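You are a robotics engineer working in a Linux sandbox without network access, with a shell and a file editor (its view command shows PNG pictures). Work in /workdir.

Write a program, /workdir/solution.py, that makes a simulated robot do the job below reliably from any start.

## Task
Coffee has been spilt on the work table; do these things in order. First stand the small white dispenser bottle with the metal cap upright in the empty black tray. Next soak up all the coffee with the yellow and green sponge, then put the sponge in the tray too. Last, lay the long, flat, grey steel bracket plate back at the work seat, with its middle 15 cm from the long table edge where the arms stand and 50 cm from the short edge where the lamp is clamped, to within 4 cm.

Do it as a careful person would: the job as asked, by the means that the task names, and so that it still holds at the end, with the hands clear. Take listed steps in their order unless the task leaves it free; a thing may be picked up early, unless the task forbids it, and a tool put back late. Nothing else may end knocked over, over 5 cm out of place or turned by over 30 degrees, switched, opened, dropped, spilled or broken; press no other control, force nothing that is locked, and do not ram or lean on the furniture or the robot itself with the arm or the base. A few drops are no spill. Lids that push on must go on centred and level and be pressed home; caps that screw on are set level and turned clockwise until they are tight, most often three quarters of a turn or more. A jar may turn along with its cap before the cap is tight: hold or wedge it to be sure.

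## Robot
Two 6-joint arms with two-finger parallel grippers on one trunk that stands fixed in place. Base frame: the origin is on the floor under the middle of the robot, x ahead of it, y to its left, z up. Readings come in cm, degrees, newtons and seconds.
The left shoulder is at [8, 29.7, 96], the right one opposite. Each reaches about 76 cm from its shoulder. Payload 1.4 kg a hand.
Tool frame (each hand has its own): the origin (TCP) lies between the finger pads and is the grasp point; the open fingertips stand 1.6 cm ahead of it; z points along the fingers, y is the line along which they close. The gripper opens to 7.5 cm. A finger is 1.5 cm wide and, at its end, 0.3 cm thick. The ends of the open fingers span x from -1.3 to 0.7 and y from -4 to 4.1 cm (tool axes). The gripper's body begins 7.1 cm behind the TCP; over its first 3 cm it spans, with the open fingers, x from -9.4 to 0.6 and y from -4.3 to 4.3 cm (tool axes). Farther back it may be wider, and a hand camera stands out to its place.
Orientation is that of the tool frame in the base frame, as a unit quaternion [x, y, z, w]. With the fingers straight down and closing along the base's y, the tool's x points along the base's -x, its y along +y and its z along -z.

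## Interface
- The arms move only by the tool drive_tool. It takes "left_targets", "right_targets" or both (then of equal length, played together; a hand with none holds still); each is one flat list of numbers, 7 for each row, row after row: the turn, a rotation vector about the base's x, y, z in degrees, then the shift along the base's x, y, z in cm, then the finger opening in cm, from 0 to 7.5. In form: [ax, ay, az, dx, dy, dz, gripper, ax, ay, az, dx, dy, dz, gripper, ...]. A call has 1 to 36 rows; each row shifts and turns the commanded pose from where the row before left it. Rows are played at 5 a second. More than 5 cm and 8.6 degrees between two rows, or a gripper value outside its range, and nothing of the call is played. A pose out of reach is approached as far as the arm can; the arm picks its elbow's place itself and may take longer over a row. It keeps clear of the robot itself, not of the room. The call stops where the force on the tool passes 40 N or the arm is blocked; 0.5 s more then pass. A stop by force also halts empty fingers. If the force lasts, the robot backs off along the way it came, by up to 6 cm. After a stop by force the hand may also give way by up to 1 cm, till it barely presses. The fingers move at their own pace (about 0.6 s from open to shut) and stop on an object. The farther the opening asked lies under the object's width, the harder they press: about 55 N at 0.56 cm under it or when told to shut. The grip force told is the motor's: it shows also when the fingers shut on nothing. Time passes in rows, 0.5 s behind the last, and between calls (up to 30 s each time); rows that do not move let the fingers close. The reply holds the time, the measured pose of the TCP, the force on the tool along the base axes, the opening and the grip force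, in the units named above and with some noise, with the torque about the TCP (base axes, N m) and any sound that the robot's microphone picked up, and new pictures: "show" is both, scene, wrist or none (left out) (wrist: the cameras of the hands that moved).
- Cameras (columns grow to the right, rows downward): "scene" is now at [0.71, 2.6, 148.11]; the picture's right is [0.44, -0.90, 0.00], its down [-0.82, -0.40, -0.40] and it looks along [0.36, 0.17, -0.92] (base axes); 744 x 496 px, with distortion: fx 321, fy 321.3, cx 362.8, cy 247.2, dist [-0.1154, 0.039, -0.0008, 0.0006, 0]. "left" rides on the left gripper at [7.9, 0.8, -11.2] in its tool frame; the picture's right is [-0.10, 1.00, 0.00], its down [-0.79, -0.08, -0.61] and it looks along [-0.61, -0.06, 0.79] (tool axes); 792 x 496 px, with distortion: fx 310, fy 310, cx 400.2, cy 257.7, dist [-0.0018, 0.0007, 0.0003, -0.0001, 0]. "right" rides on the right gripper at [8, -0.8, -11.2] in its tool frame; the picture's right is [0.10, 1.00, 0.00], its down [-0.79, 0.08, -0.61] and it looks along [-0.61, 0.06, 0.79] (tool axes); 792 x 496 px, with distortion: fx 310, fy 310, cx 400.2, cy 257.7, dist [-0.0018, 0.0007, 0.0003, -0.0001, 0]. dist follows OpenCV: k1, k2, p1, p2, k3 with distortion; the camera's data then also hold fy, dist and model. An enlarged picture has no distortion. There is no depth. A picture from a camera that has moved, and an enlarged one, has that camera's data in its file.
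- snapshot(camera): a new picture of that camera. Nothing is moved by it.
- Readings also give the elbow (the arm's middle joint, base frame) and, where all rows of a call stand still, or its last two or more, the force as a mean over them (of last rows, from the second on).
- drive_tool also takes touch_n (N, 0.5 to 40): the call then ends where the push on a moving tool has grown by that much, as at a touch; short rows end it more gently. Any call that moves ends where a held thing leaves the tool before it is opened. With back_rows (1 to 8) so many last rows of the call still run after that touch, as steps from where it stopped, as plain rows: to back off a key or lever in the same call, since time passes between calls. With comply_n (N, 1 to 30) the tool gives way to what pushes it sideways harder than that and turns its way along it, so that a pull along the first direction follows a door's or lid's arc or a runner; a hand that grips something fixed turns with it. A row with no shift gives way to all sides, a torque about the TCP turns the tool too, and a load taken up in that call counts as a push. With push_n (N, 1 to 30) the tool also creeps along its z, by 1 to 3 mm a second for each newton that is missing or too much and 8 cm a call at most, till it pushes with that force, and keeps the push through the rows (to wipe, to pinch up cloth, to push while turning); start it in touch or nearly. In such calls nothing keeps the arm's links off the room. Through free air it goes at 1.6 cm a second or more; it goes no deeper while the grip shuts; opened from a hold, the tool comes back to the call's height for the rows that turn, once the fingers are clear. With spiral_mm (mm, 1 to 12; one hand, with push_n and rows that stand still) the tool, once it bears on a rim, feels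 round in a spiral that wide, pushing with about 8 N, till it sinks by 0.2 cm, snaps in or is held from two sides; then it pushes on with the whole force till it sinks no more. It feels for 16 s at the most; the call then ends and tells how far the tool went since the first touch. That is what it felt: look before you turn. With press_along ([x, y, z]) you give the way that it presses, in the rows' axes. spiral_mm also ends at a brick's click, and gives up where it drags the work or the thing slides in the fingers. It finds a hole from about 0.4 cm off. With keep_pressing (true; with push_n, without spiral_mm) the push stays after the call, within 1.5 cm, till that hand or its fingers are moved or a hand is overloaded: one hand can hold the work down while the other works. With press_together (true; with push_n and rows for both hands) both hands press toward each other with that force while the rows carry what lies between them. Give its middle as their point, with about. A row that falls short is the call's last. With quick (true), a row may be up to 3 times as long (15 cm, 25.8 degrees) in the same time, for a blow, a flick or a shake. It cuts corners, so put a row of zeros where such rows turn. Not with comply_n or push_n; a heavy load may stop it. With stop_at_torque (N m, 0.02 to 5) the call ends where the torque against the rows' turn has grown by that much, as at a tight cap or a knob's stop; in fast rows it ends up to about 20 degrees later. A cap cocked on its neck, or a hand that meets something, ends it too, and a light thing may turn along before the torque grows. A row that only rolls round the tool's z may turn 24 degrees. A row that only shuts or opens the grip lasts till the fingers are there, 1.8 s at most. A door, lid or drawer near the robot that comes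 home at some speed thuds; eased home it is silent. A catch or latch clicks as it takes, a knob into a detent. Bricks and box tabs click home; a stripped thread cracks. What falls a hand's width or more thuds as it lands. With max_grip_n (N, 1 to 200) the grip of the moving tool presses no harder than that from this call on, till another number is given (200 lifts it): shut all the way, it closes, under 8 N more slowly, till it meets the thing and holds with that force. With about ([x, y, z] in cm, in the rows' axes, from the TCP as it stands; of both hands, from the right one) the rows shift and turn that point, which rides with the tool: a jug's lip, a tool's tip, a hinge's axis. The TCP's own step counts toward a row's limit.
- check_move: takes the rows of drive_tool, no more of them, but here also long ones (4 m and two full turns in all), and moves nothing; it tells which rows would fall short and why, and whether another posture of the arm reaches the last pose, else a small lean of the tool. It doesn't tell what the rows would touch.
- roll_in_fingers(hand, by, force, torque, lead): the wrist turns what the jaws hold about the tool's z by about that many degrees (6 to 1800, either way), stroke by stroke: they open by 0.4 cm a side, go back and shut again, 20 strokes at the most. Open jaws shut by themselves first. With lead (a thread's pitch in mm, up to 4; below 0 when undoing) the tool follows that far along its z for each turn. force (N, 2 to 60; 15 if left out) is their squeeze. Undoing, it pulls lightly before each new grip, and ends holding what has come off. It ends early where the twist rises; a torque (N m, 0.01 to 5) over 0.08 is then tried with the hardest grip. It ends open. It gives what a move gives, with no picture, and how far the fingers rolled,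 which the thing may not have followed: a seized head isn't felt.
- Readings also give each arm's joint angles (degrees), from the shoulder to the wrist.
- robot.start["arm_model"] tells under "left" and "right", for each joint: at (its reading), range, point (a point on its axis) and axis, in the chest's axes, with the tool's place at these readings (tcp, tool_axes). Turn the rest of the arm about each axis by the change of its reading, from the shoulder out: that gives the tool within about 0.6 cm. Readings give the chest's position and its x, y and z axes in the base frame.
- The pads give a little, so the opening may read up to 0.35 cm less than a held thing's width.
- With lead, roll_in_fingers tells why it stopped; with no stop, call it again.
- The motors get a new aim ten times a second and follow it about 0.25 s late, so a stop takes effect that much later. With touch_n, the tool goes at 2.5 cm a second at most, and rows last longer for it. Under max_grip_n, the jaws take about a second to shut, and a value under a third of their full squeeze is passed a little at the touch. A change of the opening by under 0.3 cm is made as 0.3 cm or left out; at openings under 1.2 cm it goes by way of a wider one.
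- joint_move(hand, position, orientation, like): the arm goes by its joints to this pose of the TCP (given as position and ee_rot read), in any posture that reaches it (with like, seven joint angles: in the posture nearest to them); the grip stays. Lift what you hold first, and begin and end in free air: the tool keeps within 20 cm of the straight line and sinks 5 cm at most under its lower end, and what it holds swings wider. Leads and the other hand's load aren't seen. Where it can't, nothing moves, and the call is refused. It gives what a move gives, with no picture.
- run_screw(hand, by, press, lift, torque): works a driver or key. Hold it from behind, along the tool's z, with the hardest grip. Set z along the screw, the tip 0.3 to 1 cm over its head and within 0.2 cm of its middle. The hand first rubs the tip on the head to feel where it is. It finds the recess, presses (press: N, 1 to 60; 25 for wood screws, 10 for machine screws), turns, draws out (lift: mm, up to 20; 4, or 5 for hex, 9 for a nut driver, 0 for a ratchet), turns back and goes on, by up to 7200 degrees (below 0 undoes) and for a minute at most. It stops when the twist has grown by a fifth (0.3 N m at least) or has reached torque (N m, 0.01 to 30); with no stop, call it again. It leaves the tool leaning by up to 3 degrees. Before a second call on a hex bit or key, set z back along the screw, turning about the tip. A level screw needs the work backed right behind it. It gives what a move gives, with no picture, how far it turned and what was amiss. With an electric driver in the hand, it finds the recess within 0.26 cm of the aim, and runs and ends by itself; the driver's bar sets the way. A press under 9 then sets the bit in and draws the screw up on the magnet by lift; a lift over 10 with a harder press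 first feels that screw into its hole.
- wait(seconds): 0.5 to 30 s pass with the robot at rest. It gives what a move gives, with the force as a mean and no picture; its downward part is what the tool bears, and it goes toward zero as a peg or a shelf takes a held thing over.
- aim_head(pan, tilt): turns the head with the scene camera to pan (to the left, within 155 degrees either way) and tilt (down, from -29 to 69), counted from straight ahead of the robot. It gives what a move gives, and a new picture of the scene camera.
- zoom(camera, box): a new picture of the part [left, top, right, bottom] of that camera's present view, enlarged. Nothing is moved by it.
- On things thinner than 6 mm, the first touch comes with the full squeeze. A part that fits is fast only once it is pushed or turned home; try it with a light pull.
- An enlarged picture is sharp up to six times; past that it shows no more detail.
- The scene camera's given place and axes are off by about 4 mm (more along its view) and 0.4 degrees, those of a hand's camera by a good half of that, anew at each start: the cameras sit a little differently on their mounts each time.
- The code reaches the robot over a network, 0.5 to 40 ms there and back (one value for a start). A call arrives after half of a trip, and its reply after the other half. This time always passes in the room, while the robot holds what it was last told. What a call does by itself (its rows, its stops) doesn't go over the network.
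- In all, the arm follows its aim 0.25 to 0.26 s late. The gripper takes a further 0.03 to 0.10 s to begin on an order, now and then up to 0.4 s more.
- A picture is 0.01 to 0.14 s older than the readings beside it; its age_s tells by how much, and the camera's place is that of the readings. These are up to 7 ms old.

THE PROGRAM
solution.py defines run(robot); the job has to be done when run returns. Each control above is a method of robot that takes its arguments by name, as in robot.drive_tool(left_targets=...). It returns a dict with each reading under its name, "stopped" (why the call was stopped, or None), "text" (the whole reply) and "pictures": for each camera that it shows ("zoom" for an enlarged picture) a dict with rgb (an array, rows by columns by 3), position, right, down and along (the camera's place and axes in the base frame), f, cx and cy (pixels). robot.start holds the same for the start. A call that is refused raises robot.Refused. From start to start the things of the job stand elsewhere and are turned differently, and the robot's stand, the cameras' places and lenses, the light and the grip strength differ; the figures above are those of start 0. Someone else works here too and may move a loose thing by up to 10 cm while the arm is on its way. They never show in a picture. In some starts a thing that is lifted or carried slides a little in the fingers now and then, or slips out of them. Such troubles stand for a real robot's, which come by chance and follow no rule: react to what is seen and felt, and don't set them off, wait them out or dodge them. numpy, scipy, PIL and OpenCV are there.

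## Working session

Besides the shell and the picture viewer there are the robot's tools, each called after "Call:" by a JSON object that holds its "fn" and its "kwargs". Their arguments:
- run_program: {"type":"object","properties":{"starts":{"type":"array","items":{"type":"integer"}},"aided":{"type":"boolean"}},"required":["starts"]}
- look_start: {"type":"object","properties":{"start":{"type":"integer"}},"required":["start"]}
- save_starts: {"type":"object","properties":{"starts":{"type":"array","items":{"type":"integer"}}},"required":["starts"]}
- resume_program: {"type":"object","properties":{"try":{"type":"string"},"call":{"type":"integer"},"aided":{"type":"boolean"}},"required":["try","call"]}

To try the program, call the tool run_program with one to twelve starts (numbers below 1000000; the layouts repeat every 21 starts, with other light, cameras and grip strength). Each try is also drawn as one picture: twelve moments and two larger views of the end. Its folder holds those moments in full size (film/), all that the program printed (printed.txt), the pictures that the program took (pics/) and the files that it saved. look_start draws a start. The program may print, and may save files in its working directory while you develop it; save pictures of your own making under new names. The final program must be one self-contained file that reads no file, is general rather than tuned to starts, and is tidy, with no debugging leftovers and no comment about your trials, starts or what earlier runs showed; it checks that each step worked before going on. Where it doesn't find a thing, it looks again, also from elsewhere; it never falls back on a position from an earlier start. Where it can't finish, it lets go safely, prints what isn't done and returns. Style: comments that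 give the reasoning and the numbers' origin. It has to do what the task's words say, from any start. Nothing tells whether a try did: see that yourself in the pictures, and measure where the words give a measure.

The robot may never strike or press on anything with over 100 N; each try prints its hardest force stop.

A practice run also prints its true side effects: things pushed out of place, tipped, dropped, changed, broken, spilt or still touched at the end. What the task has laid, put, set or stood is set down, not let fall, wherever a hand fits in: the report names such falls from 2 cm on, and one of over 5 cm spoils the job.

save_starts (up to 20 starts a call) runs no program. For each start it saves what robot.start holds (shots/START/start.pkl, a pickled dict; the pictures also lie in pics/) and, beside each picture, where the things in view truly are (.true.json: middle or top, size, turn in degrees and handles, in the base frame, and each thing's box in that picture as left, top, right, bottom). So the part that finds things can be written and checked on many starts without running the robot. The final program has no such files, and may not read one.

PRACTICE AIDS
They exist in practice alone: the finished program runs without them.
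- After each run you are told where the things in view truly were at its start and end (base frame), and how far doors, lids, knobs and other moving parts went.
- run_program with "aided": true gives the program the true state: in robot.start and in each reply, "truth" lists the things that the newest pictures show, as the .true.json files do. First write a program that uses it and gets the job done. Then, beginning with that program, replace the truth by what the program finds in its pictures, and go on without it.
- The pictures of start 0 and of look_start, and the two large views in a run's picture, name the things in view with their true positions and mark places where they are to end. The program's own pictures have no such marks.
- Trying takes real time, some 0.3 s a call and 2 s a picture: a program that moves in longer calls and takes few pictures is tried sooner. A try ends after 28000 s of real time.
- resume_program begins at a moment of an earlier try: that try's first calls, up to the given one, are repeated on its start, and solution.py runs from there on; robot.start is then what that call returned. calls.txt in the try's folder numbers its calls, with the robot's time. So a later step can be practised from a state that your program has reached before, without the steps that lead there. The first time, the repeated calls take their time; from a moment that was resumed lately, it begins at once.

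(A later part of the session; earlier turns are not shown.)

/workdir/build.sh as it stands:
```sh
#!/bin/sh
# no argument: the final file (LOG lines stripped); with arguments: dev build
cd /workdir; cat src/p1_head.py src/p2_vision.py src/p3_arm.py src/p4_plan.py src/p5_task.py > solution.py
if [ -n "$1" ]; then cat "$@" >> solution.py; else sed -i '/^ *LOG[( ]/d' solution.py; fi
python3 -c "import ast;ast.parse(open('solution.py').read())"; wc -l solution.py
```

View /workdir/v/a.png

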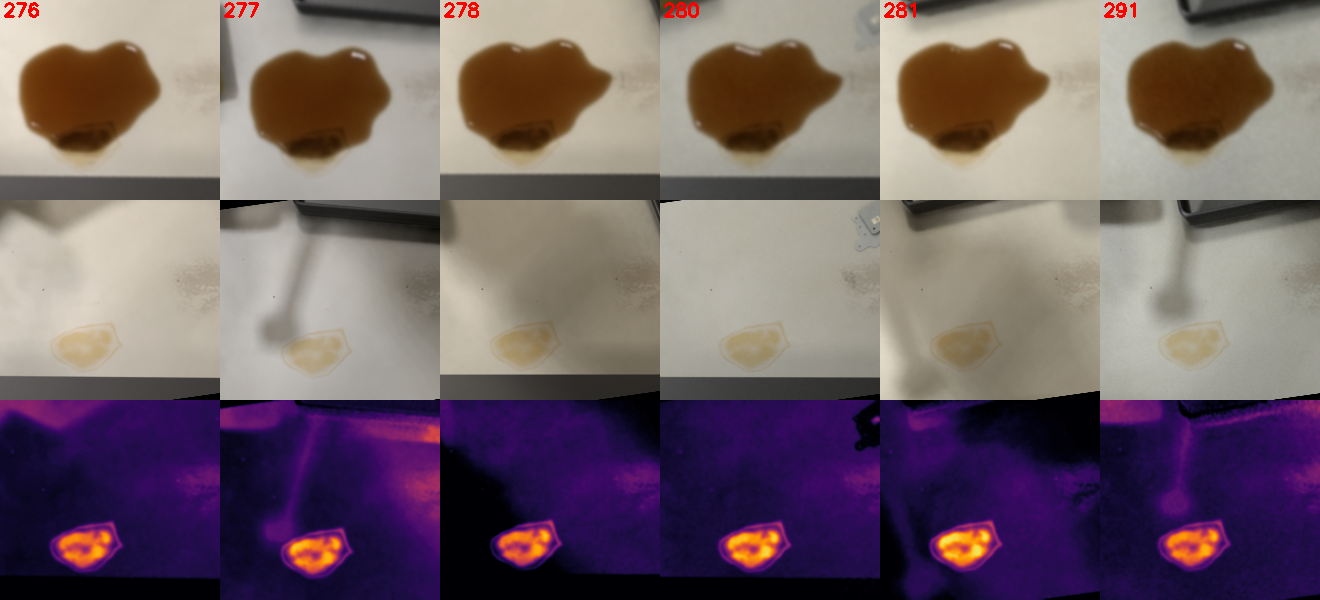

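```bash
cd /workdir; cp -r src v/src_run030; ./build.sh; python3 lint.py; awk 'length>110' solution.py; grep -n "LOG\|start [0-9]\|run [0-9]\|trial\|truth" solution.py; sed -n 1,420p solution.py
```

```text
1503 solution.py
undefined set()
"""Clear up spilt coffee: bottle into the tray, wipe, sponge into the tray, bracket to the seat.

The scene camera finds the things on the table. The hands are truly several degrees off their
readings, so each hand measures a thing again with its own camera before it grips; that gives the
thing's pose in the frame of the readings, in which the grip is then exact.
Lengths are in cm and angles in degrees. A pose is a 4 x 4 matrix in the base frame.
"""
import collections
import contextlib
import copy
import functools
import itertools
import re

import cv2
import numpy as np
from scipy import ndimage, optimize, signal, spatial
from scipy.spatial.transform import Rotation

TABLE = 75.0                 # height of the table top
SEAT = (15.0, 50.0)          # the task's distances from the near edge and from the lamp's edge

# Sizes of the things (length, width, height). A thing's frame lies in the middle of its underside.
BOTTLE = (5.6, 5.6, 9.2)
SPONGE = (9.5, 6.5, 3.2)
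BRACKET = (15.4, 3.9, 0.3)
TRAY = (24.0, 17.0, 2.2)
TRAY_WALL, TRAY_FLOOR = 0.8, 0.4
LAMP_FOOT = (10.0, 12.0, 3.6)        # with the switch on it; the pole stands in its middle
POLE_RADIUS = 1.1
OPEN, FINGERTIP = 7.5, 1.6           # the widest opening, and how far the tips stand ahead of the TCP
SIZES = {"bottle": BOTTLE, "sponge": SPONGE, "bracket": BRACKET, "tray": TRAY, "lamp": LAMP_FOOT}

# The eleven black holes in the bracket's top, measured in enlarged pictures.
HOLES = np.array([
    [-5.213, -0.324], [-3.301, -0.344], [-1.418, -0.361], [0.444, -0.378], [2.275, -0.395],
    [4.081, -0.411], [5.864, -0.430], [-1.993, 0.803], [-0.037, 0.804], [1.895, 0.808],
    [3.794, 0.809]])
HOLES = np.c_[HOLES, np.full(len(HOLES), BRACKET[2])]


class Upset(Exception):
    """Something did not go as planned; the step is begun again."""


class Blocked(Upset):
    """The robot has stopped because the arm met something."""


class Failed(Exception):
    """A step cannot be done."""


# ------------------------------------------------------------------------------------ geometry

def shift(x=0.0, y=0.0, z=0.0):
    pose = np.eye(4)
    pose[:3, 3] = x, y, z
    return pose


def turn(x=0.0, y=0.0, z=0.0):
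    """The turn by this rotation vector."""
    pose = np.eye(4)
    pose[:3, :3] = Rotation.from_rotvec([x, y, z], degrees=True).as_matrix()
    return pose


def standing(x, y, yaw, z=TABLE):
    return shift(x, y, z) @ turn(z=yaw)


def inverse(pose):
    return np.linalg.inv(pose)


def apply(pose, points):
    return np.asarray(points, float) @ pose[:3, :3].T + pose[:3, 3]


def yaw_of(pose):
    return np.degrees(np.arctan2(pose[1, 0], pose[0, 0]))


def difference(a, b):
    """The step from pose a to pose b as a row gives it: rotation vector, then shift."""
    spin = Rotation.from_matrix(b[:3, :3] @ a[:3, :3].T).as_rotvec(degrees=True)
    return np.r_[spin, b[:3, 3] - a[:3, 3]]


def stepped(pose, step):
    """The pose turned about its own origin and shifted; the reverse of difference()."""
    result = turn(*step[:3]) @ pose
    result[:3, 3] = pose[:3, 3] + step[3:]
    return result


def apart(a, b):
    """The distance of two poses, seen from above."""
    return np.hypot(*(a[:2, 3] - b[:2, 3]))


def grid(*axes):
    return np.array(list(itertools.product(*axes)), float)


def skin(size):
    """Points all over a box of this size, about 2 cm apart."""
    return grid(*(np.linspace(0, side, int(side / 2) + 2) for side in size)) - [size[0] / 2, size[1] / 2, 0]


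def upright(pose):
    """Whether a thing stands level, to 8 degrees; leaning on the tray's rim tilts it by 11 at least."""
    return pose[2, 2] > np.cos(np.radians(8))


def lying(pose):
    return pose[2, 2] < 0.5


def resting(name, pose, level=None):
    """A thing's pose on the table, without the height and, if it is level, the tilt that it seems to have."""
    if upright(pose) if level is None else level:
        return standing(*pose[:2, 3], yaw_of(pose))
    return shift(z=TABLE - apply(pose, skin(SIZES[name]))[:, 2].min()) @ pose


def block(length, width, bottom, top, corner, edge=0.0):
    """Points whose convex hull is a block with rounded corners and rounded top and bottom edges."""
    angles = np.radians(np.arange(0, 360, 15) + 7.5)
    around = np.c_[np.cos(angles), np.sin(angles)]
    core = np.sign(around) * [length / 2 - corner, width / 2 - corner]
    rings = []
    for slope in np.radians([0, 45, 90] if edge else [0]):
        ring = core + around * (corner - edge * (1 - np.cos(slope)))
        for z in (bottom + edge * (1 - np.sin(slope)), top - edge * (1 - np.sin(slope))):
            rings.append(np.c_[ring, np.full(len(ring), z)])
    return np.vstack(rings)


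def cylinder(radius, bottom, top):
    return block(2 * radius, 2 * radius, bottom, top, radius)


# Shapes as the cameras see them: stacks of convex parts, of which the last is the largest.
BOTTLE_SHAPE = [np.vstack([cylinder(2.55, 9.0, 9.2), cylinder(1.9, 8.6, 9.0)]),          # cap
                cylinder(1.9, 7.5, 8.6), block(5.6, 5.6, 0.0, 7.5, 0.7, 0.6)]            # neck and body
SPONGE_SHAPE = [block(9.5, 6.5, 2.6, 3.2, 0.9, 0.2)]          # the green layer alone
TRAY_SHAPE = [block(24.0, 17.0, 0.0, 2.2, 1.0)]
LAMP_SHAPE = [cylinder(POLE_RADIUS, 3.0, 45.0), block(10.0, 12.0, 0.0, 3.0, 0.6, 0.5)]


# -------------------------------------------------------------------------------------- vision

def project(pic, points):
    """The pixels at which a picture shows these points."""
    rays = np.asarray(points, float) - pic["position"]
    depth = np.maximum(rays @ pic["along"], 0.1)
    x, y = rays @ pic["right"] / depth, rays @ pic["down"] / depth
    k1, k2, p1, p2, k3 = pic.get("dist", np.zeros(5))
    r2 = np.minimum(x * x + y * y, 4.0)          # the lens formula holds only near the picture
    gain = 1 + r2 * (k1 + r2 * (k2 + r2 * k3))
    u = x * gain + 2 * p1 * x * y + p2 * (r2 + 2 * x * x)
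    v = y * gain + 2 * p2 * x * y + p1 * (r2 + 2 * y * y)
    return np.stack([pic["cx"] + pic["f"] * u, pic["cy"] + pic.get("fy", pic["f"]) * v], -1)


def logs(rgb, blur=0.0):
    """Log colours, in which light, shade and colour cast are mere offsets (12 tames dark grain)."""
    rgb = rgb.astype(np.float32)
    return np.log((cv2.GaussianBlur(rgb, (0, 0), blur) if blur else rgb) + 12)


DROP_CELL = 0.15          # drops are searched on a grid this fine


def coffee_brown(colour):
    """Whether a colour, relative to the table's, is that of coffee.

    Coffee is 0.6 to 1.1 more red than blue, the table's old stain 0.35 at most. Yellow is nearly
    as green as it is red.
    """
    red, green, blue = np.moveaxis(colour, -1, 0)
    return (red - blue > 0.45) & (red - green > 0.25 * (red - blue)) & (green - blue > 0.15)


class TopView:
    """The level plane at height z, seen from straight above. Rows go along x, columns along y."""

    def __init__(self, pic, area, cell, z=TABLE):
        self.cell = cell
        self.x, self.y = np.arange(*area[:2], cell), np.arange(*area[2:], cell)
        self.xy = np.stack(np.meshgrid(self.x, self.y, indexing="ij"), -1)
        uv = project(pic, np.dstack([self.xy, np.full(self.xy.shape[:2], z)])).astype(np.float32)
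        height, width = pic["rgb"].shape[:2]
        self.seen = ((uv >= 0) & (uv <= [width - 1, height - 1])).all(-1)
        pixels = np.median(np.linalg.norm(np.diff(uv, axis=1), axis=-1))
        colour = cv2.remap(logs(pic["rgb"], max(0.6, 0.4 * pixels)), uv[..., 0], uv[..., 1],
                           cv2.INTER_LINEAR, borderMode=cv2.BORDER_REPLICATE)
        # The bare table is the brighter half of the view; colours are given relative to it.
        light = colour.mean(-1)
        bare = self.seen & (light >= np.median(light[self.seen] if self.seen.any() else light))
        self.colour = colour - (np.median(colour[bare], axis=0) if bare.any() else 0)
        self.light = self.colour.mean(-1)

    def rectangles(self, value, size, rim, yaws, count, hollow=False):
        """The poses of a rectangle at which its value stands out most from that of its rim."""
        reach = int((np.hypot(*size) / 2 + 1.5 * rim) / self.cell) + 1
        u, v = np.mgrid[-reach:reach + 1, -reach:reach + 1] * self.cell
        value = np.where(self.seen, value, 0).astype(np.float32)
        scores = []
        for yaw in np.radians(yaws):
            along = np.abs(u * np.cos(yaw) + v * np.sin(yaw)) - size[0] / 2
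            across = np.abs(v * np.cos(yaw) - u * np.sin(yaw)) - size[1] / 2
            out = np.maximum(along, across)
            inner = (out < 0) & (out > (-rim if hollow else -np.inf))
            outer = (out > 0.3 * rim) & (out < 1.3 * rim)
            # Each half of the rim counts alone, so that a mere edge of something is no match.
            side = v * np.cos(yaw) - u * np.sin(yaw) > 0
            scores.append(np.minimum(*[
                cv2.filter2D(value, -1, np.float32(inner / inner.sum() - half / half.sum()))
                for half in (outer & side, outer & ~side)]))
        return [standing(*self.xy[at], yaws[np.argmax([score[at] for score in scores])])
                for at in self.peaks(np.max(scores, axis=0), size[0] / 2, count)]

    def circles(self, inner, outer, count):
        """The best places of a round edge between these radii that is at least half there."""
        gx, gy = (cv2.Sobel(self.colour, cv2.CV_32F, *order, scale=1 / 8 / self.cell)
                  for order in ((0, 1), (1, 0)))
        # Squaring makes dark on light and light on dark alike. An edge counts from 10 % a cm on.
        edges = ((gx + 1j * gy) ** 2).sum(-1)
        edges = self.seen * edges / (abs(edges) + 0.1 ** 2)
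        reach = int(outer / self.cell)
        u, v = np.mgrid[-reach:reach + 1, -reach:reach + 1] * self.cell
        ring = (np.hypot(u, v) > inner) & (np.hypot(u, v) < outer)
        score = signal.fftconvolve(edges, ring * np.exp(-2j * np.arctan2(v, u)), "same").real / ring.sum()
        return [standing(*self.xy[at], 0) for at in self.peaks(score, outer, count) if score[at] > 0.5]

    def peaks(self, score, spacing, count):
        for _ in range(count):
            at = np.unravel_index(score.argmax(), score.shape)
            yield at
            score = np.where(np.linalg.norm(self.xy - self.xy[at], axis=-1) < spacing, -np.inf, score)


def straight_edge(view, axis, contrast):
    """Where along this axis the table begins, or None: the first long line at which the light
    rises by about the contrast. Things and arms may hide a third of it."""
    light = np.moveaxis(np.where(view.seen, view.light, np.nan), axis, 0)
    across, along = (view.x, view.y) if axis == 0 else (view.y, view.x)
    gap = int(round(0.6 / view.cell))
    rise = np.zeros_like(light)
    rise[gap:-gap] = np.minimum(np.nan_to_num(light[2 * gap:] - light[:-2 * gap]) / contrast, 1)
    shares = []
    for slope in np.tan(np.radians(np.arange(-3, 3.1, 0.5))):
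        rows = np.arange(len(across))[:, None] + slope * (along - along.mean()) / view.cell
        lines = ndimage.map_coordinates(rise, [rows, np.indices(rows.shape)[1]], order=1)
        shares.append(np.sort(lines, axis=1)[:, len(along) // 3:].mean(1))
    share = np.max(shares, axis=0)
    if share.max() < 0.7:
        return None
    share[across > across[np.argmax(share >= 0.7)] + 2] = 0
    return across[share >= share.max() - 0.1].mean()


UNSEEN = 0.3          # what a hidden point of an outline counts: as much as chance would give it


class Edges:
    """For eight directions, each pixel's distance to the nearest edge that runs that way."""

    def __init__(self, pic, image, least, hidden=None):
        self.pic = pic
        image = np.atleast_3d(image).astype(np.float32)
        gx, gy = (np.atleast_3d(cv2.Sobel(image, cv2.CV_32F, *order, scale=1 / 8))
                  for order in ((1, 0), (0, 1)))
        strongest = (gx * gx + gy * gy).argmax(-1)[..., None]
        gx, gy = (np.take_along_axis(g, strongest, -1)[..., 0] for g in (gx, gy))
        least = max(least, 2.5 * np.median(np.hypot(gx, gy)))          # above the grain
        scaled = [np.int16(np.clip(g * 100 / least, -20000, 20000)) for g in (gx, gy)]
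        edge = cv2.Canny(*scaled, 100, 170, L2gradient=True) > 0
        self.open = np.ones(edge.shape, bool) if hidden is None else ~hidden
        self.open[[0, -1]] = self.open[:, [0, -1]] = False
        way = np.arctan2(gx, -gy) * 8 / np.pi
        self.distance = np.array([
            cv2.distanceTransform(np.uint8(~(edge & self.open & (abs((way - k + 4) % 8 - 4) < 0.95))),
                                  cv2.DIST_L2, 5) for k in range(8)]).clip(0, 50)

    def pixels(self, points):
        uv = np.round(project(self.pic, points)).astype(int)
        return uv[..., 1].clip(0, self.open.shape[0] - 1), uv[..., 0].clip(0, self.open.shape[1] - 1)

    def outline(self, shape, pose):
        """Points of the shape's outline from this camera, and the way it runs at each."""
        points, ways, hulls = [], [], []
        eye = apply(inverse(pose), self.pic["position"])[2]          # the parts nearer to it hide the others
        for part in sorted(shape, key=lambda part: max(part[:, 2].min() - eye, eye - part[:, 2].max())):
            uv = project(self.pic, apply(pose, part)).astype(np.float32)
            ring = cv2.convexHull(uv, returnPoints=False)[:, 0]
            ring = np.r_[ring, ring[0]]
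            sides = np.diff(uv[ring], axis=0)
            run = np.r_[0, np.cumsum(np.linalg.norm(sides, axis=1))]
            stops = np.linspace(0, run[-1], 120 if part is shape[-1] else 60, endpoint=False)
            samples = np.c_[tuple(np.interp(stops, run, part[ring, k]) for k in range(3))]
            sides = sides[np.searchsorted(run, stops, "right") - 1]
            free = [all(cv2.pointPolygonTest(hull, tuple(p), True) < -2 for hull in hulls)
                    for p in project(self.pic, apply(pose, samples))]
            points.append(samples[free])
            ways.append(np.round(np.arctan2(sides[free, 1], sides[free, 0]) * 8 / np.pi).astype(int) % 8)
            hulls.append(uv[ring])
        return np.vstack(points), np.concatenate(ways)

    def fit(self, shape, guesses, offsets, spread):
        """The pose near one of the guesses at which the shape's outline lies best on the edges.

        Each guess is tried at all offsets; the best few are refined, within the spread (degrees,
        then cm) that is likely. Returns the pose and the share of the outline that is confirmed.
        """
        pixel = np.linalg.norm(guesses[0][:3, 3] - self.pic["position"]) / self.pic["f"]
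        loose, tight = max(0.25 / pixel, 2.0), max(0.08 / pixel, 1.5)
        tried = []
        for guess in guesses:
            points, ways = self.outline(shape, guess)
            rows, cols = self.pixels(apply(guess, points) + offsets[:, None])
            near = np.exp(-0.5 * (self.distance[ways, rows, cols] / loose) ** 2)
            score = np.where(self.open[rows, cols], near, UNSEEN).mean(1)
            tried.append((score.max(), shift(*offsets[score.argmax()]) @ guess))
        tried.sort(key=lambda entry: -entry[0])
        fits = [self.refine(shape, pose, spread, loose, tight) for _, pose in tried[:4 + len(tried) // 30]]
        return max(fits, key=lambda fit: fit[2] * (fit[1] - UNSEEN))[:2]

    def refine(self, shape, start, spread, loose, tight):
        """Returns the pose, the confirmed share of the outline in view, and the share in view."""
        def gaps(step):
            uv = project(self.pic, apply(stepped(start, step * spread), points))
            return ndimage.map_coordinates(self.distance, [ways, uv[:, 1], uv[:, 0]], order=1, cval=50)

        def cost(step, scale):
            return -np.exp(-0.5 * (gaps(step) / scale) ** 2).sum() + 0.5 * step @ step

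        step = np.zeros(6)
        for scale in (loose, tight):
            pose = stepped(start, step * spread)
            points, ways = self.outline(shape, pose)
            shown = self.open[self.pixels(apply(pose, points))]
            points, ways = points[shown], ways[shown]
            if shown.mean() < 0.15:
                return start, 0.0, 1.0
            step = optimize.minimize(cost, step, (scale,), "L-BFGS-B",
                                     options={"eps": 0.01, "maxiter": 30}).x
        return stepped(start, step * spread), np.exp(-0.5 * (gaps(step) / tight) ** 2).mean(), shown.mean()


def faint_edges(pic, hidden=None):
    """Edges down to 0.7 % a pixel, as those of a white thing on the white table are."""
    return Edges(pic, logs(pic["rgb"], 1.6), 0.007, hidden)


def strong_edges(pic, hidden=None):
    """Edges of 3 % a pixel in any colour; the rims of shadows are softer."""
    return Edges(pic, logs(pic["rgb"], 1.2), 0.03, hidden)


def dark_edges(pic, hidden=None):
    """The border of what is far darker than the table."""
    light = logs(pic["rgb"], 0.8).mean(-1)
    dark = light < np.percentile(light, 70) - 0.75
    return Edges(pic, cv2.GaussianBlur(np.float32(dark), (0, 0), 1.5), 0.08, hidden)


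def dark_spots(pic, place, radius):
    """Small black spots round a place: their pixels, and where they lie at the bracket's height."""
    ray = place - pic["position"]
    size = 0.22 * pic["f"] / np.linalg.norm(ray)          # of a hole, in pixels
    slim = size * abs(ray[2]) / np.linalg.norm(ray)       # seen from low down
    fine = cv2.GaussianBlur(logs(pic["rgb"]).mean(-1), (0, 0), max(0.7, 0.2 * slim))
    half = int(1.1 * size + 2)
    window = cv2.getStructuringElement(cv2.MORPH_ELLIPSE, (2 * half + 1, 2 * half + 1))
    depth = cv2.morphologyEx(fine, cv2.MORPH_BLACKHAT, window)
    peaks = (depth == cv2.dilate(depth, np.ones((half + 1, half + 1)))) & (depth > 0.11)
    spots = []
    for row, col in np.argwhere(peaks[half:-half, half:-half]):
        patch = depth[row:row + 2 * half + 1, col:col + 2 * half + 1]
        weight = patch - 0.5 * patch[half, half]
        blobs, _ = ndimage.label(weight > 0)
        weight = np.where(blobs == blobs[half, half], weight, 0)
        if not (weight[[0, -1]].any() or weight[:, [0, -1]].any()):          # a dot and no line
            down, right = ndimage.center_of_mass(weight)
            spots.append((col + right, row + down, patch[half, half]))
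    uv = np.array(sorted(spots, key=lambda spot: -spot[2])).reshape(-1, 3)[:, :2]
    rays = (pic["along"] + np.outer(uv[:, 0] - pic["cx"], pic["right"]) / pic["f"]
            + np.outer(uv[:, 1] - pic["cy"], pic["down"]) / pic["f"])
    run = (place[2] + BRACKET[2] - pic["position"][2]) / np.minimum(rays[:, 2], -0.01)
    xy = (pic["position"] + rays * run[:, None])[:, :2]
    near = np.linalg.norm(xy - place[:2], axis=1) < radius
    return uv[near][:40], xy[near][:40]


def fit_holes(pic, place, radius, spread):
    """The bracket's pose from its holes in an enlarged picture, or None. Nine must be seen."""
    uv, xy = dark_spots(pic, place, radius)
    spots, holes = xy @ [1, 1j], HOLES[:, :2] @ [1, 1j]

    def refined(_, middle, factor, gaps):
        """The number of holes that fit to 1.5 pixels, and the pose at which they do."""
        start = standing(middle.real, middle.imag, np.angle(factor, deg=True), place[2])
        pairs, seen = np.nonzero(gaps.min(1) < 0.45)[0], uv[gaps.argmin(1)]

        def misses(step):
            pixels = project(pic, apply(stepped(start, step * spread), HOLES[pairs])) - seen[pairs]
            return np.r_[pixels.ravel() / 0.3, step]          # a spot's middle is good to 0.3 pixels

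        while len(pairs) >= 9:
            step = optimize.least_squares(misses, np.zeros(6)).x
            errors = 0.3 * np.linalg.norm(misses(step)[:-6].reshape(-1, 2), axis=1)
            if errors.max() < 1.5:
                return len(pairs) - errors.mean(), stepped(start, step * spread)
            pairs = np.delete(pairs, errors.argmax())
        return 0, None
```

```bash
cd /workdir; sed -n 420,820p solution.py
```

```text
    # Take each two spots for two holes of the long row and count the other holes that then fit.
    # The small holes along the rim make a like pattern, so the best few are all refined.
    tried = []
    for (a, b), (i, j) in itertools.product(itertools.permutations(spots, 2), ((0, 5), (1, 6), (1, 4))):
        factor = (b - a) / (holes[j] - holes[i])
        if 0.75 < abs(factor) < 1.3:
            gaps = abs((a + factor * (holes - holes[i]))[:, None] - spots)
            support = np.maximum(1 - (gaps.min(1) / 0.5) ** 2, 0).sum()
            tried.append((support, a - factor * holes[i], factor, gaps))
    tried.sort(key=lambda entry: -entry[0])
    return max([(0, None), *itertools.starmap(refined, tried[:8])], key=lambda fit: fit[0])[1]


def covered(pic, parts):
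    """The pixels that these convex clouds of points cover."""
    mask = np.zeros(pic["rgb"].shape[:2], np.uint8)
    for points in parts:
        cv2.fillConvexPoly(mask, cv2.convexHull(np.int32(project(pic, points))), 1)
    return mask > 0


def behind_gripper(pic, tool, opening):
    """The pixels of a hand's picture that its own fingers and their rail hide."""
    finger = np.vstack([grid([-1.3, 0.9], [-0.2, 0.6], [1.8]), grid([-4, 1.2], [-0.3, 2.5], [-5, -7.5])])
    finger[:, 1] += opening / 2
    rail = grid([-4, 1.0], [-5, 5], [-5.3, -9.5])
    return covered(pic, [apply(tool, part) for part in (finger, finger * [1, -1, 1], rail)])


def fingertip_offset(pic, tool, opening):
    """How far along the tool's y the picture shows the fingertips beside their true place, or None."""
    light, offsets, found = logs(pic["rgb"], 1.0).mean(-1), np.arange(-0.8, 0.8, 0.02), []
    for side in (-1, 1):
        tip = grid(np.linspace(-0.7, 0.1, 9), side * opening / 2 + offsets, [FINGERTIP])
        uv = project(pic, apply(tool, tip))
        across = ndimage.map_coordinates(light, uv.T[::-1], order=1, mode="nearest").reshape(9, -1).mean(0)
        fall = -side * ndimage.gaussian_filter1d(across, 2, order=1)
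        if fall.max() > 0.05:          # a black finger against the table gives about 0.15
            found.append(offsets[fall.argmax()])
    return np.mean(found) if len(found) == 2 and np.ptp(found) < 0.35 else None


# For each thing: its shape, the edges that show it, and the share of its outline that confirms it.
OUTLINES = {"bottle": (BOTTLE_SHAPE, faint_edges, 0.6),
            "sponge": (SPONGE_SHAPE, strong_edges, 0.65),
            "tray": (TRAY_SHAPE, dark_edges, 0.45)}


class View:
    """What one camera sees from where it now is; area is the part of the table to search."""

    def __init__(self, robot, camera, pic, area):
        self.robot, self.camera, self.pic, self.area = robot, camera, pic, area

    def spread(self, reach):
        """How far a thing may seem turned and shifted from a guess that is good to reach cm.

        A hand's camera is off by degrees, but nearly alike in pictures taken close together.
        """
        if self.camera == "scene":
            return np.array([0.3, 0.3, 4, 0.5, 0.5, 0.2])
        return np.array([1.2 * reach, 1.2 * reach, 4, 1, 1, 0.3 * reach])

    def enlarged(self, points):
        uv, size = project(self.pic, points).reshape(-1, 2), np.array(self.pic["rgb"].shape[1::-1])
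        low = np.clip(uv.min(0), 0, size - 40)
        box = [int(side) for side in (*low, *np.clip(uv.max(0), low + 40, size))]
        return self.robot.zoom(camera=self.camera, box=box)["pictures"]["zoom"]

    def close_up(self, name, pose, margin, *more):
        box = skin(np.add(SIZES[name], [2 * margin, 2 * margin, 3])) - [0, 0, 1]
        return self.enlarged(np.vstack([apply(pose, box), *more]))

    def overview(self):
        return self.enlarged(grid(self.area[:2], self.area[2:], [TABLE, TABLE + 9]))

    def from_above(self, height=0.0):
        return TopView(self.overview, self.area, 0.25, TABLE + height)

    def confirm(self, name, pic, guess, turns, reach, hidden=None, leeway=0.0):
        """The thing's pose near the guess, if the picture bears it out; else None."""
        if name == "bracket":
            return fit_holes(pic, guess[:3, 3], 9 + reach, self.spread(reach) * [1, 1, 1, 2, 2, 2])
        shape, edges, least = OUTLINES[name]
        steps = np.arange(-reach, reach + 0.01, 0.25)
        offsets = grid(steps, steps, [0] if self.camera == "scene" else [-0.6, 0, 0.6])
        tilts = [0] if upright(guess) or reach < 2 else [-6, 0, 6]          # a lean is known less well
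        guesses = [stepped(guess, [*spin, 0, 0, 0]) for spin in grid(tilts, tilts, turns)]
        pose, support = edges(pic, hidden).fit(shape, guesses, offsets, self.spread(reach))
        return pose if support > least - leeway else None

    def tumbled(self, name, last):
        """The bottle or sponge within 11 cm of its last place, where it may lean or lie; else None."""
        turns = [turn(z=heading) @ turn(y=19) @ turn(z=yaw)          # on the tray's rim
                 for heading, yaw in grid(range(0, 360, 45), range(0, 180, 15))]
        turns += [turn(z=yaw) for yaw in range(0, 180, 6)]
        if name == "bottle":          # on its side, perhaps with one end on the rim
            turns += [turn(z=heading) @ turn(y=tilt)
                      for heading, tilt in grid(range(0, 360, 10), [76, 90, 104])]
        spot = standing(*apply(last, [0, 0, SIZES[name][2] / 2])[:2], 0)
        guesses = [resting(name, spot @ turned @ shift(z=-SIZES[name][2] / 2)) for turned in turns]
        shape, edges, least = OUTLINES[name]
        steps = np.arange(-11, 11.1, 0.5)
        pose, support = edges(self.close_up(name, spot, 12)).fit(
            shape, guesses, grid(steps, steps, [0.2]), np.array([5, 5, 5, 0.5, 0.5, 0.3]))
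        return pose if support > least - 0.05 else None

    def find(self, name, last):
        """The thing's pose, or None. last is where it was last known to be, if anywhere."""
        found = next((found for found in getattr(self, name)() if found is not None), None)
        if found is None and last is not None and name in ("bottle", "sponge") and self.camera == "scene":
            return self.tumbled(name, last)
        return found

    def tray(self):
        """A black rim."""
        top = self.from_above(TRAY[2])
        for guess in top.rectangles(np.clip(-top.light, 0, 1.2), TRAY[:2], 0.8, range(0, 180, 3), 2, True):
            yield self.confirm("tray", self.overview, guess, (-2, 0, 2), 1)

    def sponge(self):
        """A green rectangle."""
        top = self.from_above(SPONGE[2])
        green = np.clip(top.colour[..., 1] - top.colour[..., ::2].max(-1), 0, 0.3)
        for guess in top.rectangles(green, SPONGE[:2], 1, range(0, 180, 10), 2):
            yield self.confirm("sponge", self.close_up("sponge", guess, 4), guess, (-5, 0, 5), 1)

    def bottle(self):
        """A disc at the cap's height, which may glare in any colour, over the body's outline."""
        leeway = 0.0 if self.camera == "scene" else -0.12          # from low down, a roll of tape is like it
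        for guess in self.from_above(BOTTLE[2]).circles(2.0, 2.8, 5):
            pic = self.close_up("bottle", guess, 5)
            yield self.confirm("bottle", pic, guess, range(0, 90, 6), 1.5, leeway=leeway)

    def bracket(self):
        """A bar a little bluer than the table, with the bracket's pattern of holes."""
        top = self.from_above()
        pale = ndimage.binary_erosion((np.ptp(top.colour, axis=-1) < 0.25) & (top.light > -0.6), iterations=2)
        blue = np.clip(top.colour[..., 2] - top.colour[..., 0], -0.03, 0.08)
        for guess in top.rectangles(np.where(pale, blue, 0), (13, 3.2), 1, range(0, 180, 6), 6):
            yield self.confirm("bracket", self.close_up("bracket", guess, 4), guess, (), 3)

    def lamp(self):
        """A pole on a foot, somewhere along the right edge; the foot's middle is 3 cm from the edge."""
        guesses = [standing(x, self.area[2] + 3, 0) for x in np.arange(self.area[0] + 10, self.area[1], 4)]
        offsets = grid(np.arange(-2, 2, 0.25), np.arange(-2, 2, 0.25), [0])
        spread = self.spread(2) / [1, 1, 4, 1, 1, 1]          # the foot is square to the edge
        edges = Edges(self.overview, logs(self.overview["rgb"], 1.0), 0.012)
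        pose, support = edges.fit(LAMP_SHAPE, guesses, offsets, spread)
        yield pose if support > 0.5 else None

    def puddle(self):
        """The points of the largest brown patch and of the drops round it."""
        top = self.from_above()
        brown = top.seen & coffee_brown(top.colour)
        patches, count = ndimage.label(brown)
        if count:
            largest = patches == 1 + np.bincount(patches.ravel())[1:].argmax()
            if largest.sum() * top.cell ** 2 > 10:          # cm², more than a tool's handle
                spots = top.xy[brown & (ndimage.distance_transform_edt(~largest) * top.cell < 4)]
                yield np.c_[spots, np.full(len(spots), TABLE)]

    def drops(self, spill):
        """The brown points within 2.5 cm of where the spill was."""
        low, high = spill.min(0) - 4, spill.max(0) + 4
        area = (low[0], high[0], low[1], high[1])
        top = TopView(self.enlarged(grid(area[:2], area[2:], [TABLE])), area, DROP_CELL)
        spots = top.xy[top.seen & coffee_brown(top.colour)]
        spots = np.c_[spots, np.full(len(spots), TABLE)]
        return spots[spatial.KDTree(spill).query(spots)[0] < 2.5]


# ---------------------------------------------------------------------------------------- arms

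# The arms' build, from the robot's arm model. Each turns about an upright axis through its base.
BASES = {"left": np.array([6.0, 30.0, 96.0]), "right": np.array([6.0, -30.0, 96.0])}
UPPER_ARM, FOREARM, FOREARM_BEND, WRIST_LINK = 26.4, 25.22, 13.75, 7.4
WRIST = np.array([-4.4, 0.0, -16.63])          # where the last two axes meet, in the tool frame
# Ranges of shoulder, elbow and the wrist's pitch, yaw and roll.
JOINT_RANGES = np.array([[-88, 118], [2, 175], [-88, 88], [-88, 88], [-118, 118]])
# The robot's own plate, 7 over the table, and the radius of the arms' feet on it.
STAND, FOOT_RADIUS = (standing(-3, 0, 0, 72), (40, 90, 10.5)), 7.0
# The robot refuses to bring a hand into this larger box, as mapped with check_move. It takes the
# hand's balls (see arm_balls) to be so much slimmer.
KEEP_OUT = (standing(-2, 0, 0, 72), (40, 90, 14.4))
SLIMMER = np.r_[np.full(8, 1.0), np.zeros(6), 2.6, 0.0]


def pointing(yaw=0.0, tilt=0.0):
    """The turn of a hand whose fingers point down, tilted up toward the heading yaw."""
    return turn(z=yaw) @ turn(y=180 - tilt)


def outstretched(hand, heading, reach, tilt=0.0, z=95.0):
    """A pose well above the table, straight out from the arm's base."""
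    return standing(*BASES[hand][:2], heading, z) @ shift(reach) @ pointing(0, tilt)


# Where the hands wait, out of the scene camera's way.
PARKED = {"right": outstretched("right", -50, 21), "left": outstretched("left", 47, 42, 10)}


def posture(hand, poses):
    """For each pose: the slack in cm, and the places of the elbow, the forearm's end and the wrist's motor.

    The slack is what is left of the arm's reach, or to a joint's limit at 3 degrees for 1 cm.
    """
    ahead, up = poses[:, :3, 2], np.array([0.0, 0.0, 1.0])
    wrist = poses[:, :3, 3] + poses[:, :3, :3] @ WRIST
    out = (wrist - BASES[hand]) * [1, 1, 0]
    out /= np.linalg.norm(out, axis=1, keepdims=True)
    side = np.cross(up, out)

    def leaning(angle):
        return np.sin(angle)[:, None] * out + np.cos(angle)[:, None] * up

    pitch = np.arctan2((ahead * out).sum(1), ahead[:, 2])
    shoulder, knuckle = BASES[hand] + 2 * out, wrist - WRIST_LINK * leaning(pitch)
    far, high = ((knuckle - shoulder) * out).sum(1), (knuckle - shoulder)[:, 2]
    bend = np.arccos(np.clip((far ** 2 + high ** 2 - UPPER_ARM ** 2 - FOREARM ** 2)
                             / (2 * UPPER_ARM * FOREARM), -1, 1))
    lean = np.arctan2(far, high) - np.arctan2(FOREARM * np.sin(bend), UPPER_ARM + FOREARM * np.cos(bend))
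    unrolled, rolled = np.cross(side, leaning(pitch)), poses[:, :3, 0]
    roll = np.arctan2((np.cross(unrolled, rolled) * ahead).sum(1), (unrolled * rolled).sum(1))
    angles = np.degrees(np.c_[lean, bend, pitch - lean - bend, np.arcsin((ahead * side).sum(1)), roll])
    angles = (angles + [0, FOREARM_BEND, -FOREARM_BEND, 0, 0] + 180) % 360 - 180
    slack = np.minimum(np.minimum(angles - JOINT_RANGES[:, 0], JOINT_RANGES[:, 1] - angles).min(1) / 3,
                       UPPER_ARM + FOREARM - np.hypot(far, high))
    return slack, shoulder + UPPER_ARM * leaning(lean), knuckle, wrist + 6 * leaning(pitch - np.pi / 2)


def arm_balls(hand, poses, opening):
    """Balls that cover the arm at each pose: their middles and radii.

    The first 16 are the hand, and of those the first 8 are the fingers.
    """
    finger = np.array([[-0.3, 0.0, 0.7, 0.9], [-0.8, 0.2, -1.5, 1.4], [-0.8, 0.7, -4.8, 1.9],
                       [-3.8, 0.3, -5.2, 2.0]]) + [0, opening / 2, 0, 0]
    balls = np.vstack([finger, finger * [1, -1, 1, 1],
                       grid([-2, -7], [-2.2, 2.2], [-9], [3]),                    # gripper's body
                       [[-4.4, 0, -13, 4], [-4.4, 0, -17.5, 4.5]],               # wrist
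                       [[8.2, 0, -11.4, 3.2], [3.5, 0, -12.5, 2.5]]])           # camera and its boom
    middles = balls[:, :3] @ poses[:, :3, :3].transpose(0, 2, 1) + poses[:, None, :3, 3]
    _, elbow, knuckle, motor = posture(hand, poses)
    links = [np.linspace(BASES[hand], elbow, 4, False, axis=1), np.linspace(elbow, knuckle, 6, axis=1)]
    return np.concatenate([middles, motor[:, None], *links], 1), np.r_[balls[:, 3], 4.2, np.full(10, 5.0)]


def behind_arm(pic, hand, pose):
    """The pixels that the arm hides at this pose, with 1 cm to spare."""
    middles, radii = arm_balls(hand, pose[None], OPEN)
    around = np.radians(np.arange(0, 360, 30))
    ring = np.outer(np.cos(around), pic["right"]) + np.outer(np.sin(around), pic["down"])
    return covered(pic, [middle + (radius + 1) * ring for middle, radius in zip(middles[0], radii)])


def gaps_to(boxes, points):
    """Each point's distance to the nearest box, negative inside it. A box is a pose and a size."""
    gaps = np.full(points.shape[:-1], np.inf)
    for pose, size in boxes:
        out = abs(apply(inverse(pose @ shift(z=size[2] / 2)), points)) - np.divide(size, 2)
        gaps = np.minimum(gaps, np.linalg.norm(np.maximum(out, 0), axis=-1) + np.minimum(out.max(-1), 0))
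    return gaps


def room(hand, poses, opening, boxes, load=None):
    """The room in cm that the arm has at each pose, to the boxes, the robot and its own limits.

    The load is points in the tool frame. It and the fingers may touch the table.
    """
    poses = np.asarray(poses)
    middles, radii = arm_balls(hand, poses, opening)
    from_foot = np.linalg.norm((middles - BASES[hand])[..., :2], axis=-1) - FOOT_RADIUS
    limits = [posture(hand, poses)[0],
              (gaps_to([STAND, *boxes], middles) - radii).min(1),
              (middles[..., 2] - TABLE - radii)[:, 8:].min(1),
              (gaps_to([KEEP_OUT], middles[:, :16]) - radii[:16] + SLIMMER).min(1),
              (from_foot - radii)[:, :16].min(1)]
    if load is not None:
        points = load @ poses[:, :3, :3].transpose(0, 2, 1) + poses[:, None, :3, 3]
        limits.append(gaps_to([STAND, *boxes], points).min(1))
    return np.min(limits, axis=0)


def length(a, b):
    """How far pose b is from pose a; 2.5 degrees count as 1 cm."""
    step = difference(a, b)
    return max(np.linalg.norm(step[:3]) / 2.5, np.linalg.norm(step[3:]))


def line(a, b, count):
    """So many poses on the straight way from a to b."""
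    steps = np.outer(np.linspace(0, 1, count), difference(a, b))
    poses = np.tile(a, (count, 1, 1))
    poses[:, :3, :3] = Rotation.from_rotvec(steps[:, :3], degrees=True).as_matrix() @ a[:3, :3]
    poses[:, :3, 3] += steps[:, 3:]
    return poses


def stages(a, b, spacing):
    """The poses after a on the straight way to b, at most so far apart."""
    return line(a, b, int(length(a, b) / spacing) + 2)[1:]


def route(start, goal, vias, room_at):
    """A short way from start to goal over two of the vias at most, or None."""
    # Keep 3 cm of room, or less where the way begins or ends in a tighter place.
    at_start, at_goal = room_at([start, goal])

    def free(a, b, wanted):
        poses = line(a, b, int(length(a, b) / 1.5) + 2)
        need = np.min([np.full(len(poses), wanted),
                       *(has - 0.3 + 0.1 * np.linalg.norm(poses[:, :3, 3] - end[:3, 3], axis=1)
                         for has, end in ((at_start, start), (at_goal, goal)))], axis=0)
        return (room_at(poses) >= need).all()

    for wanted in (3.0, 1.5, 0.7):
        if free(start, goal, wanted):
            return [goal]
        usable = [via for via, has in zip(vias, room_at(vias)) if has >= wanted]
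        outward = [(length(start, via), via) for via in usable if free(start, via, wanted)]
        inward = [(length(via, goal), via) for via in usable if free(via, goal, wanted)]
        ways = sorted(((first + length(a, b) + last, a, b) for (first, a), (last, b)
                       in itertools.product(outward, inward)), key=lambda way: way[0])
        for _, a, b in ways[:300]:
            if free(a, b, wanted):
                return [a, b, goal]
    return None


class Arm:
    """One arm. pose is where it reads to be, goal where it should be."""

    def __init__(self, robot, hand):
        self.robot, self.hand, self.opening = robot, hand, OPEN
        self.read(robot.start)
        self.goal, self.first_pose = self.pose, self.pose
        self.hold = None           # how it holds its load, if it has one
        self.offsets = []          # how far its camera has shown the fingertips beside their place

    def read(self, reply):
        self.pose = shift(*reply[self.hand + "_position"])
        self.pose[:3, :3] = Rotation.from_quat(reply[self.hand + "_ee_rot"]).as_matrix()
        self.width, self.squeeze = reply[self.hand + "_width"], reply[self.hand + "_gripper_force"]
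        self.force = reply[self.hand + "_force"]

    def camera(self):
        """The data of the hand's camera where it now is."""
        pic, moved = dict(self.robot.start["pictures"][self.hand]), self.pose @ inverse(self.first_pose)
        pic.update({axis: moved[:3, :3] @ pic[axis] for axis in ("right", "down", "along")})
        return {**pic, "position": apply(moved, pic["position"])}

    def play(self, steps, **options):
        """Plays the steps as rows; says whether it came to the last."""
        for first in range(0, len(steps), 36):
            rows = steps[first:first + 36]
            targets = [float(number) for step in rows for number in (*step, self.opening)]
            reply = self.robot.drive_tool(**{self.hand + "_targets": targets}, **options)
            self.read(reply)
            if reply["stopped"]:
                self.goal = self.pose          # a stop leaves the command where the tool is
                if "left the tool" in reply["stopped"]:
                    return False          # a soft thing that gives way can pass for that; holds() tells
                raise Blocked(reply["stopped"])
            short = re.search(r"out of reach.*?row (\d+)", reply["text"])
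            self.goal = functools.reduce(stepped, rows[:int(short[1]) - 1] if short else rows, self.goal)
            if short:          # such a row ends the call while the arm is still moving
                self.read(self.robot.wait(seconds=0.5))
                return False
        return True

    def holds(self):
        return self.squeeze > 3 and self.hold.least < self.width < self.hold.most

    def move(self, *path, pace=1.5, within=6.0):
        """Goes straight from pose to pose, by pace cm a row at most.

        Sag and friction leave it up to 2.5 cm off, and up to 4.5 when it rises at full stretch.
        """
        for end in path:
            for _ in range(4):
                start, count = self.goal, int(length(self.goal, end) / pace) + 1
                done = self.play([difference(start, end) / count] * count)
                if self.hold and not self.holds():
                    raise Upset("the %s hand has lost its hold" % self.hand)
                if done or length(start, self.goal) < 0.01:
                    break
            if length(self.pose, end) > within:
                raise Upset("the %s hand did not get to its goal" % self.hand)

    def glide(self, *path):
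        """Like move(), but holds the height: on the way the soft joints would let it sink by 1.5 cm."""
        for end in path:
            for pose in stages(self.goal, end, 3.5):
                self.goal = shift(z=0.7 * (self.pose[2, 3] - self.goal[2, 3])) @ self.goal
                self.move(pose, pace=1.2)

    def settle(self, within=0.2):
        """Pushes the command on until sag and friction let the tool arrive."""
```

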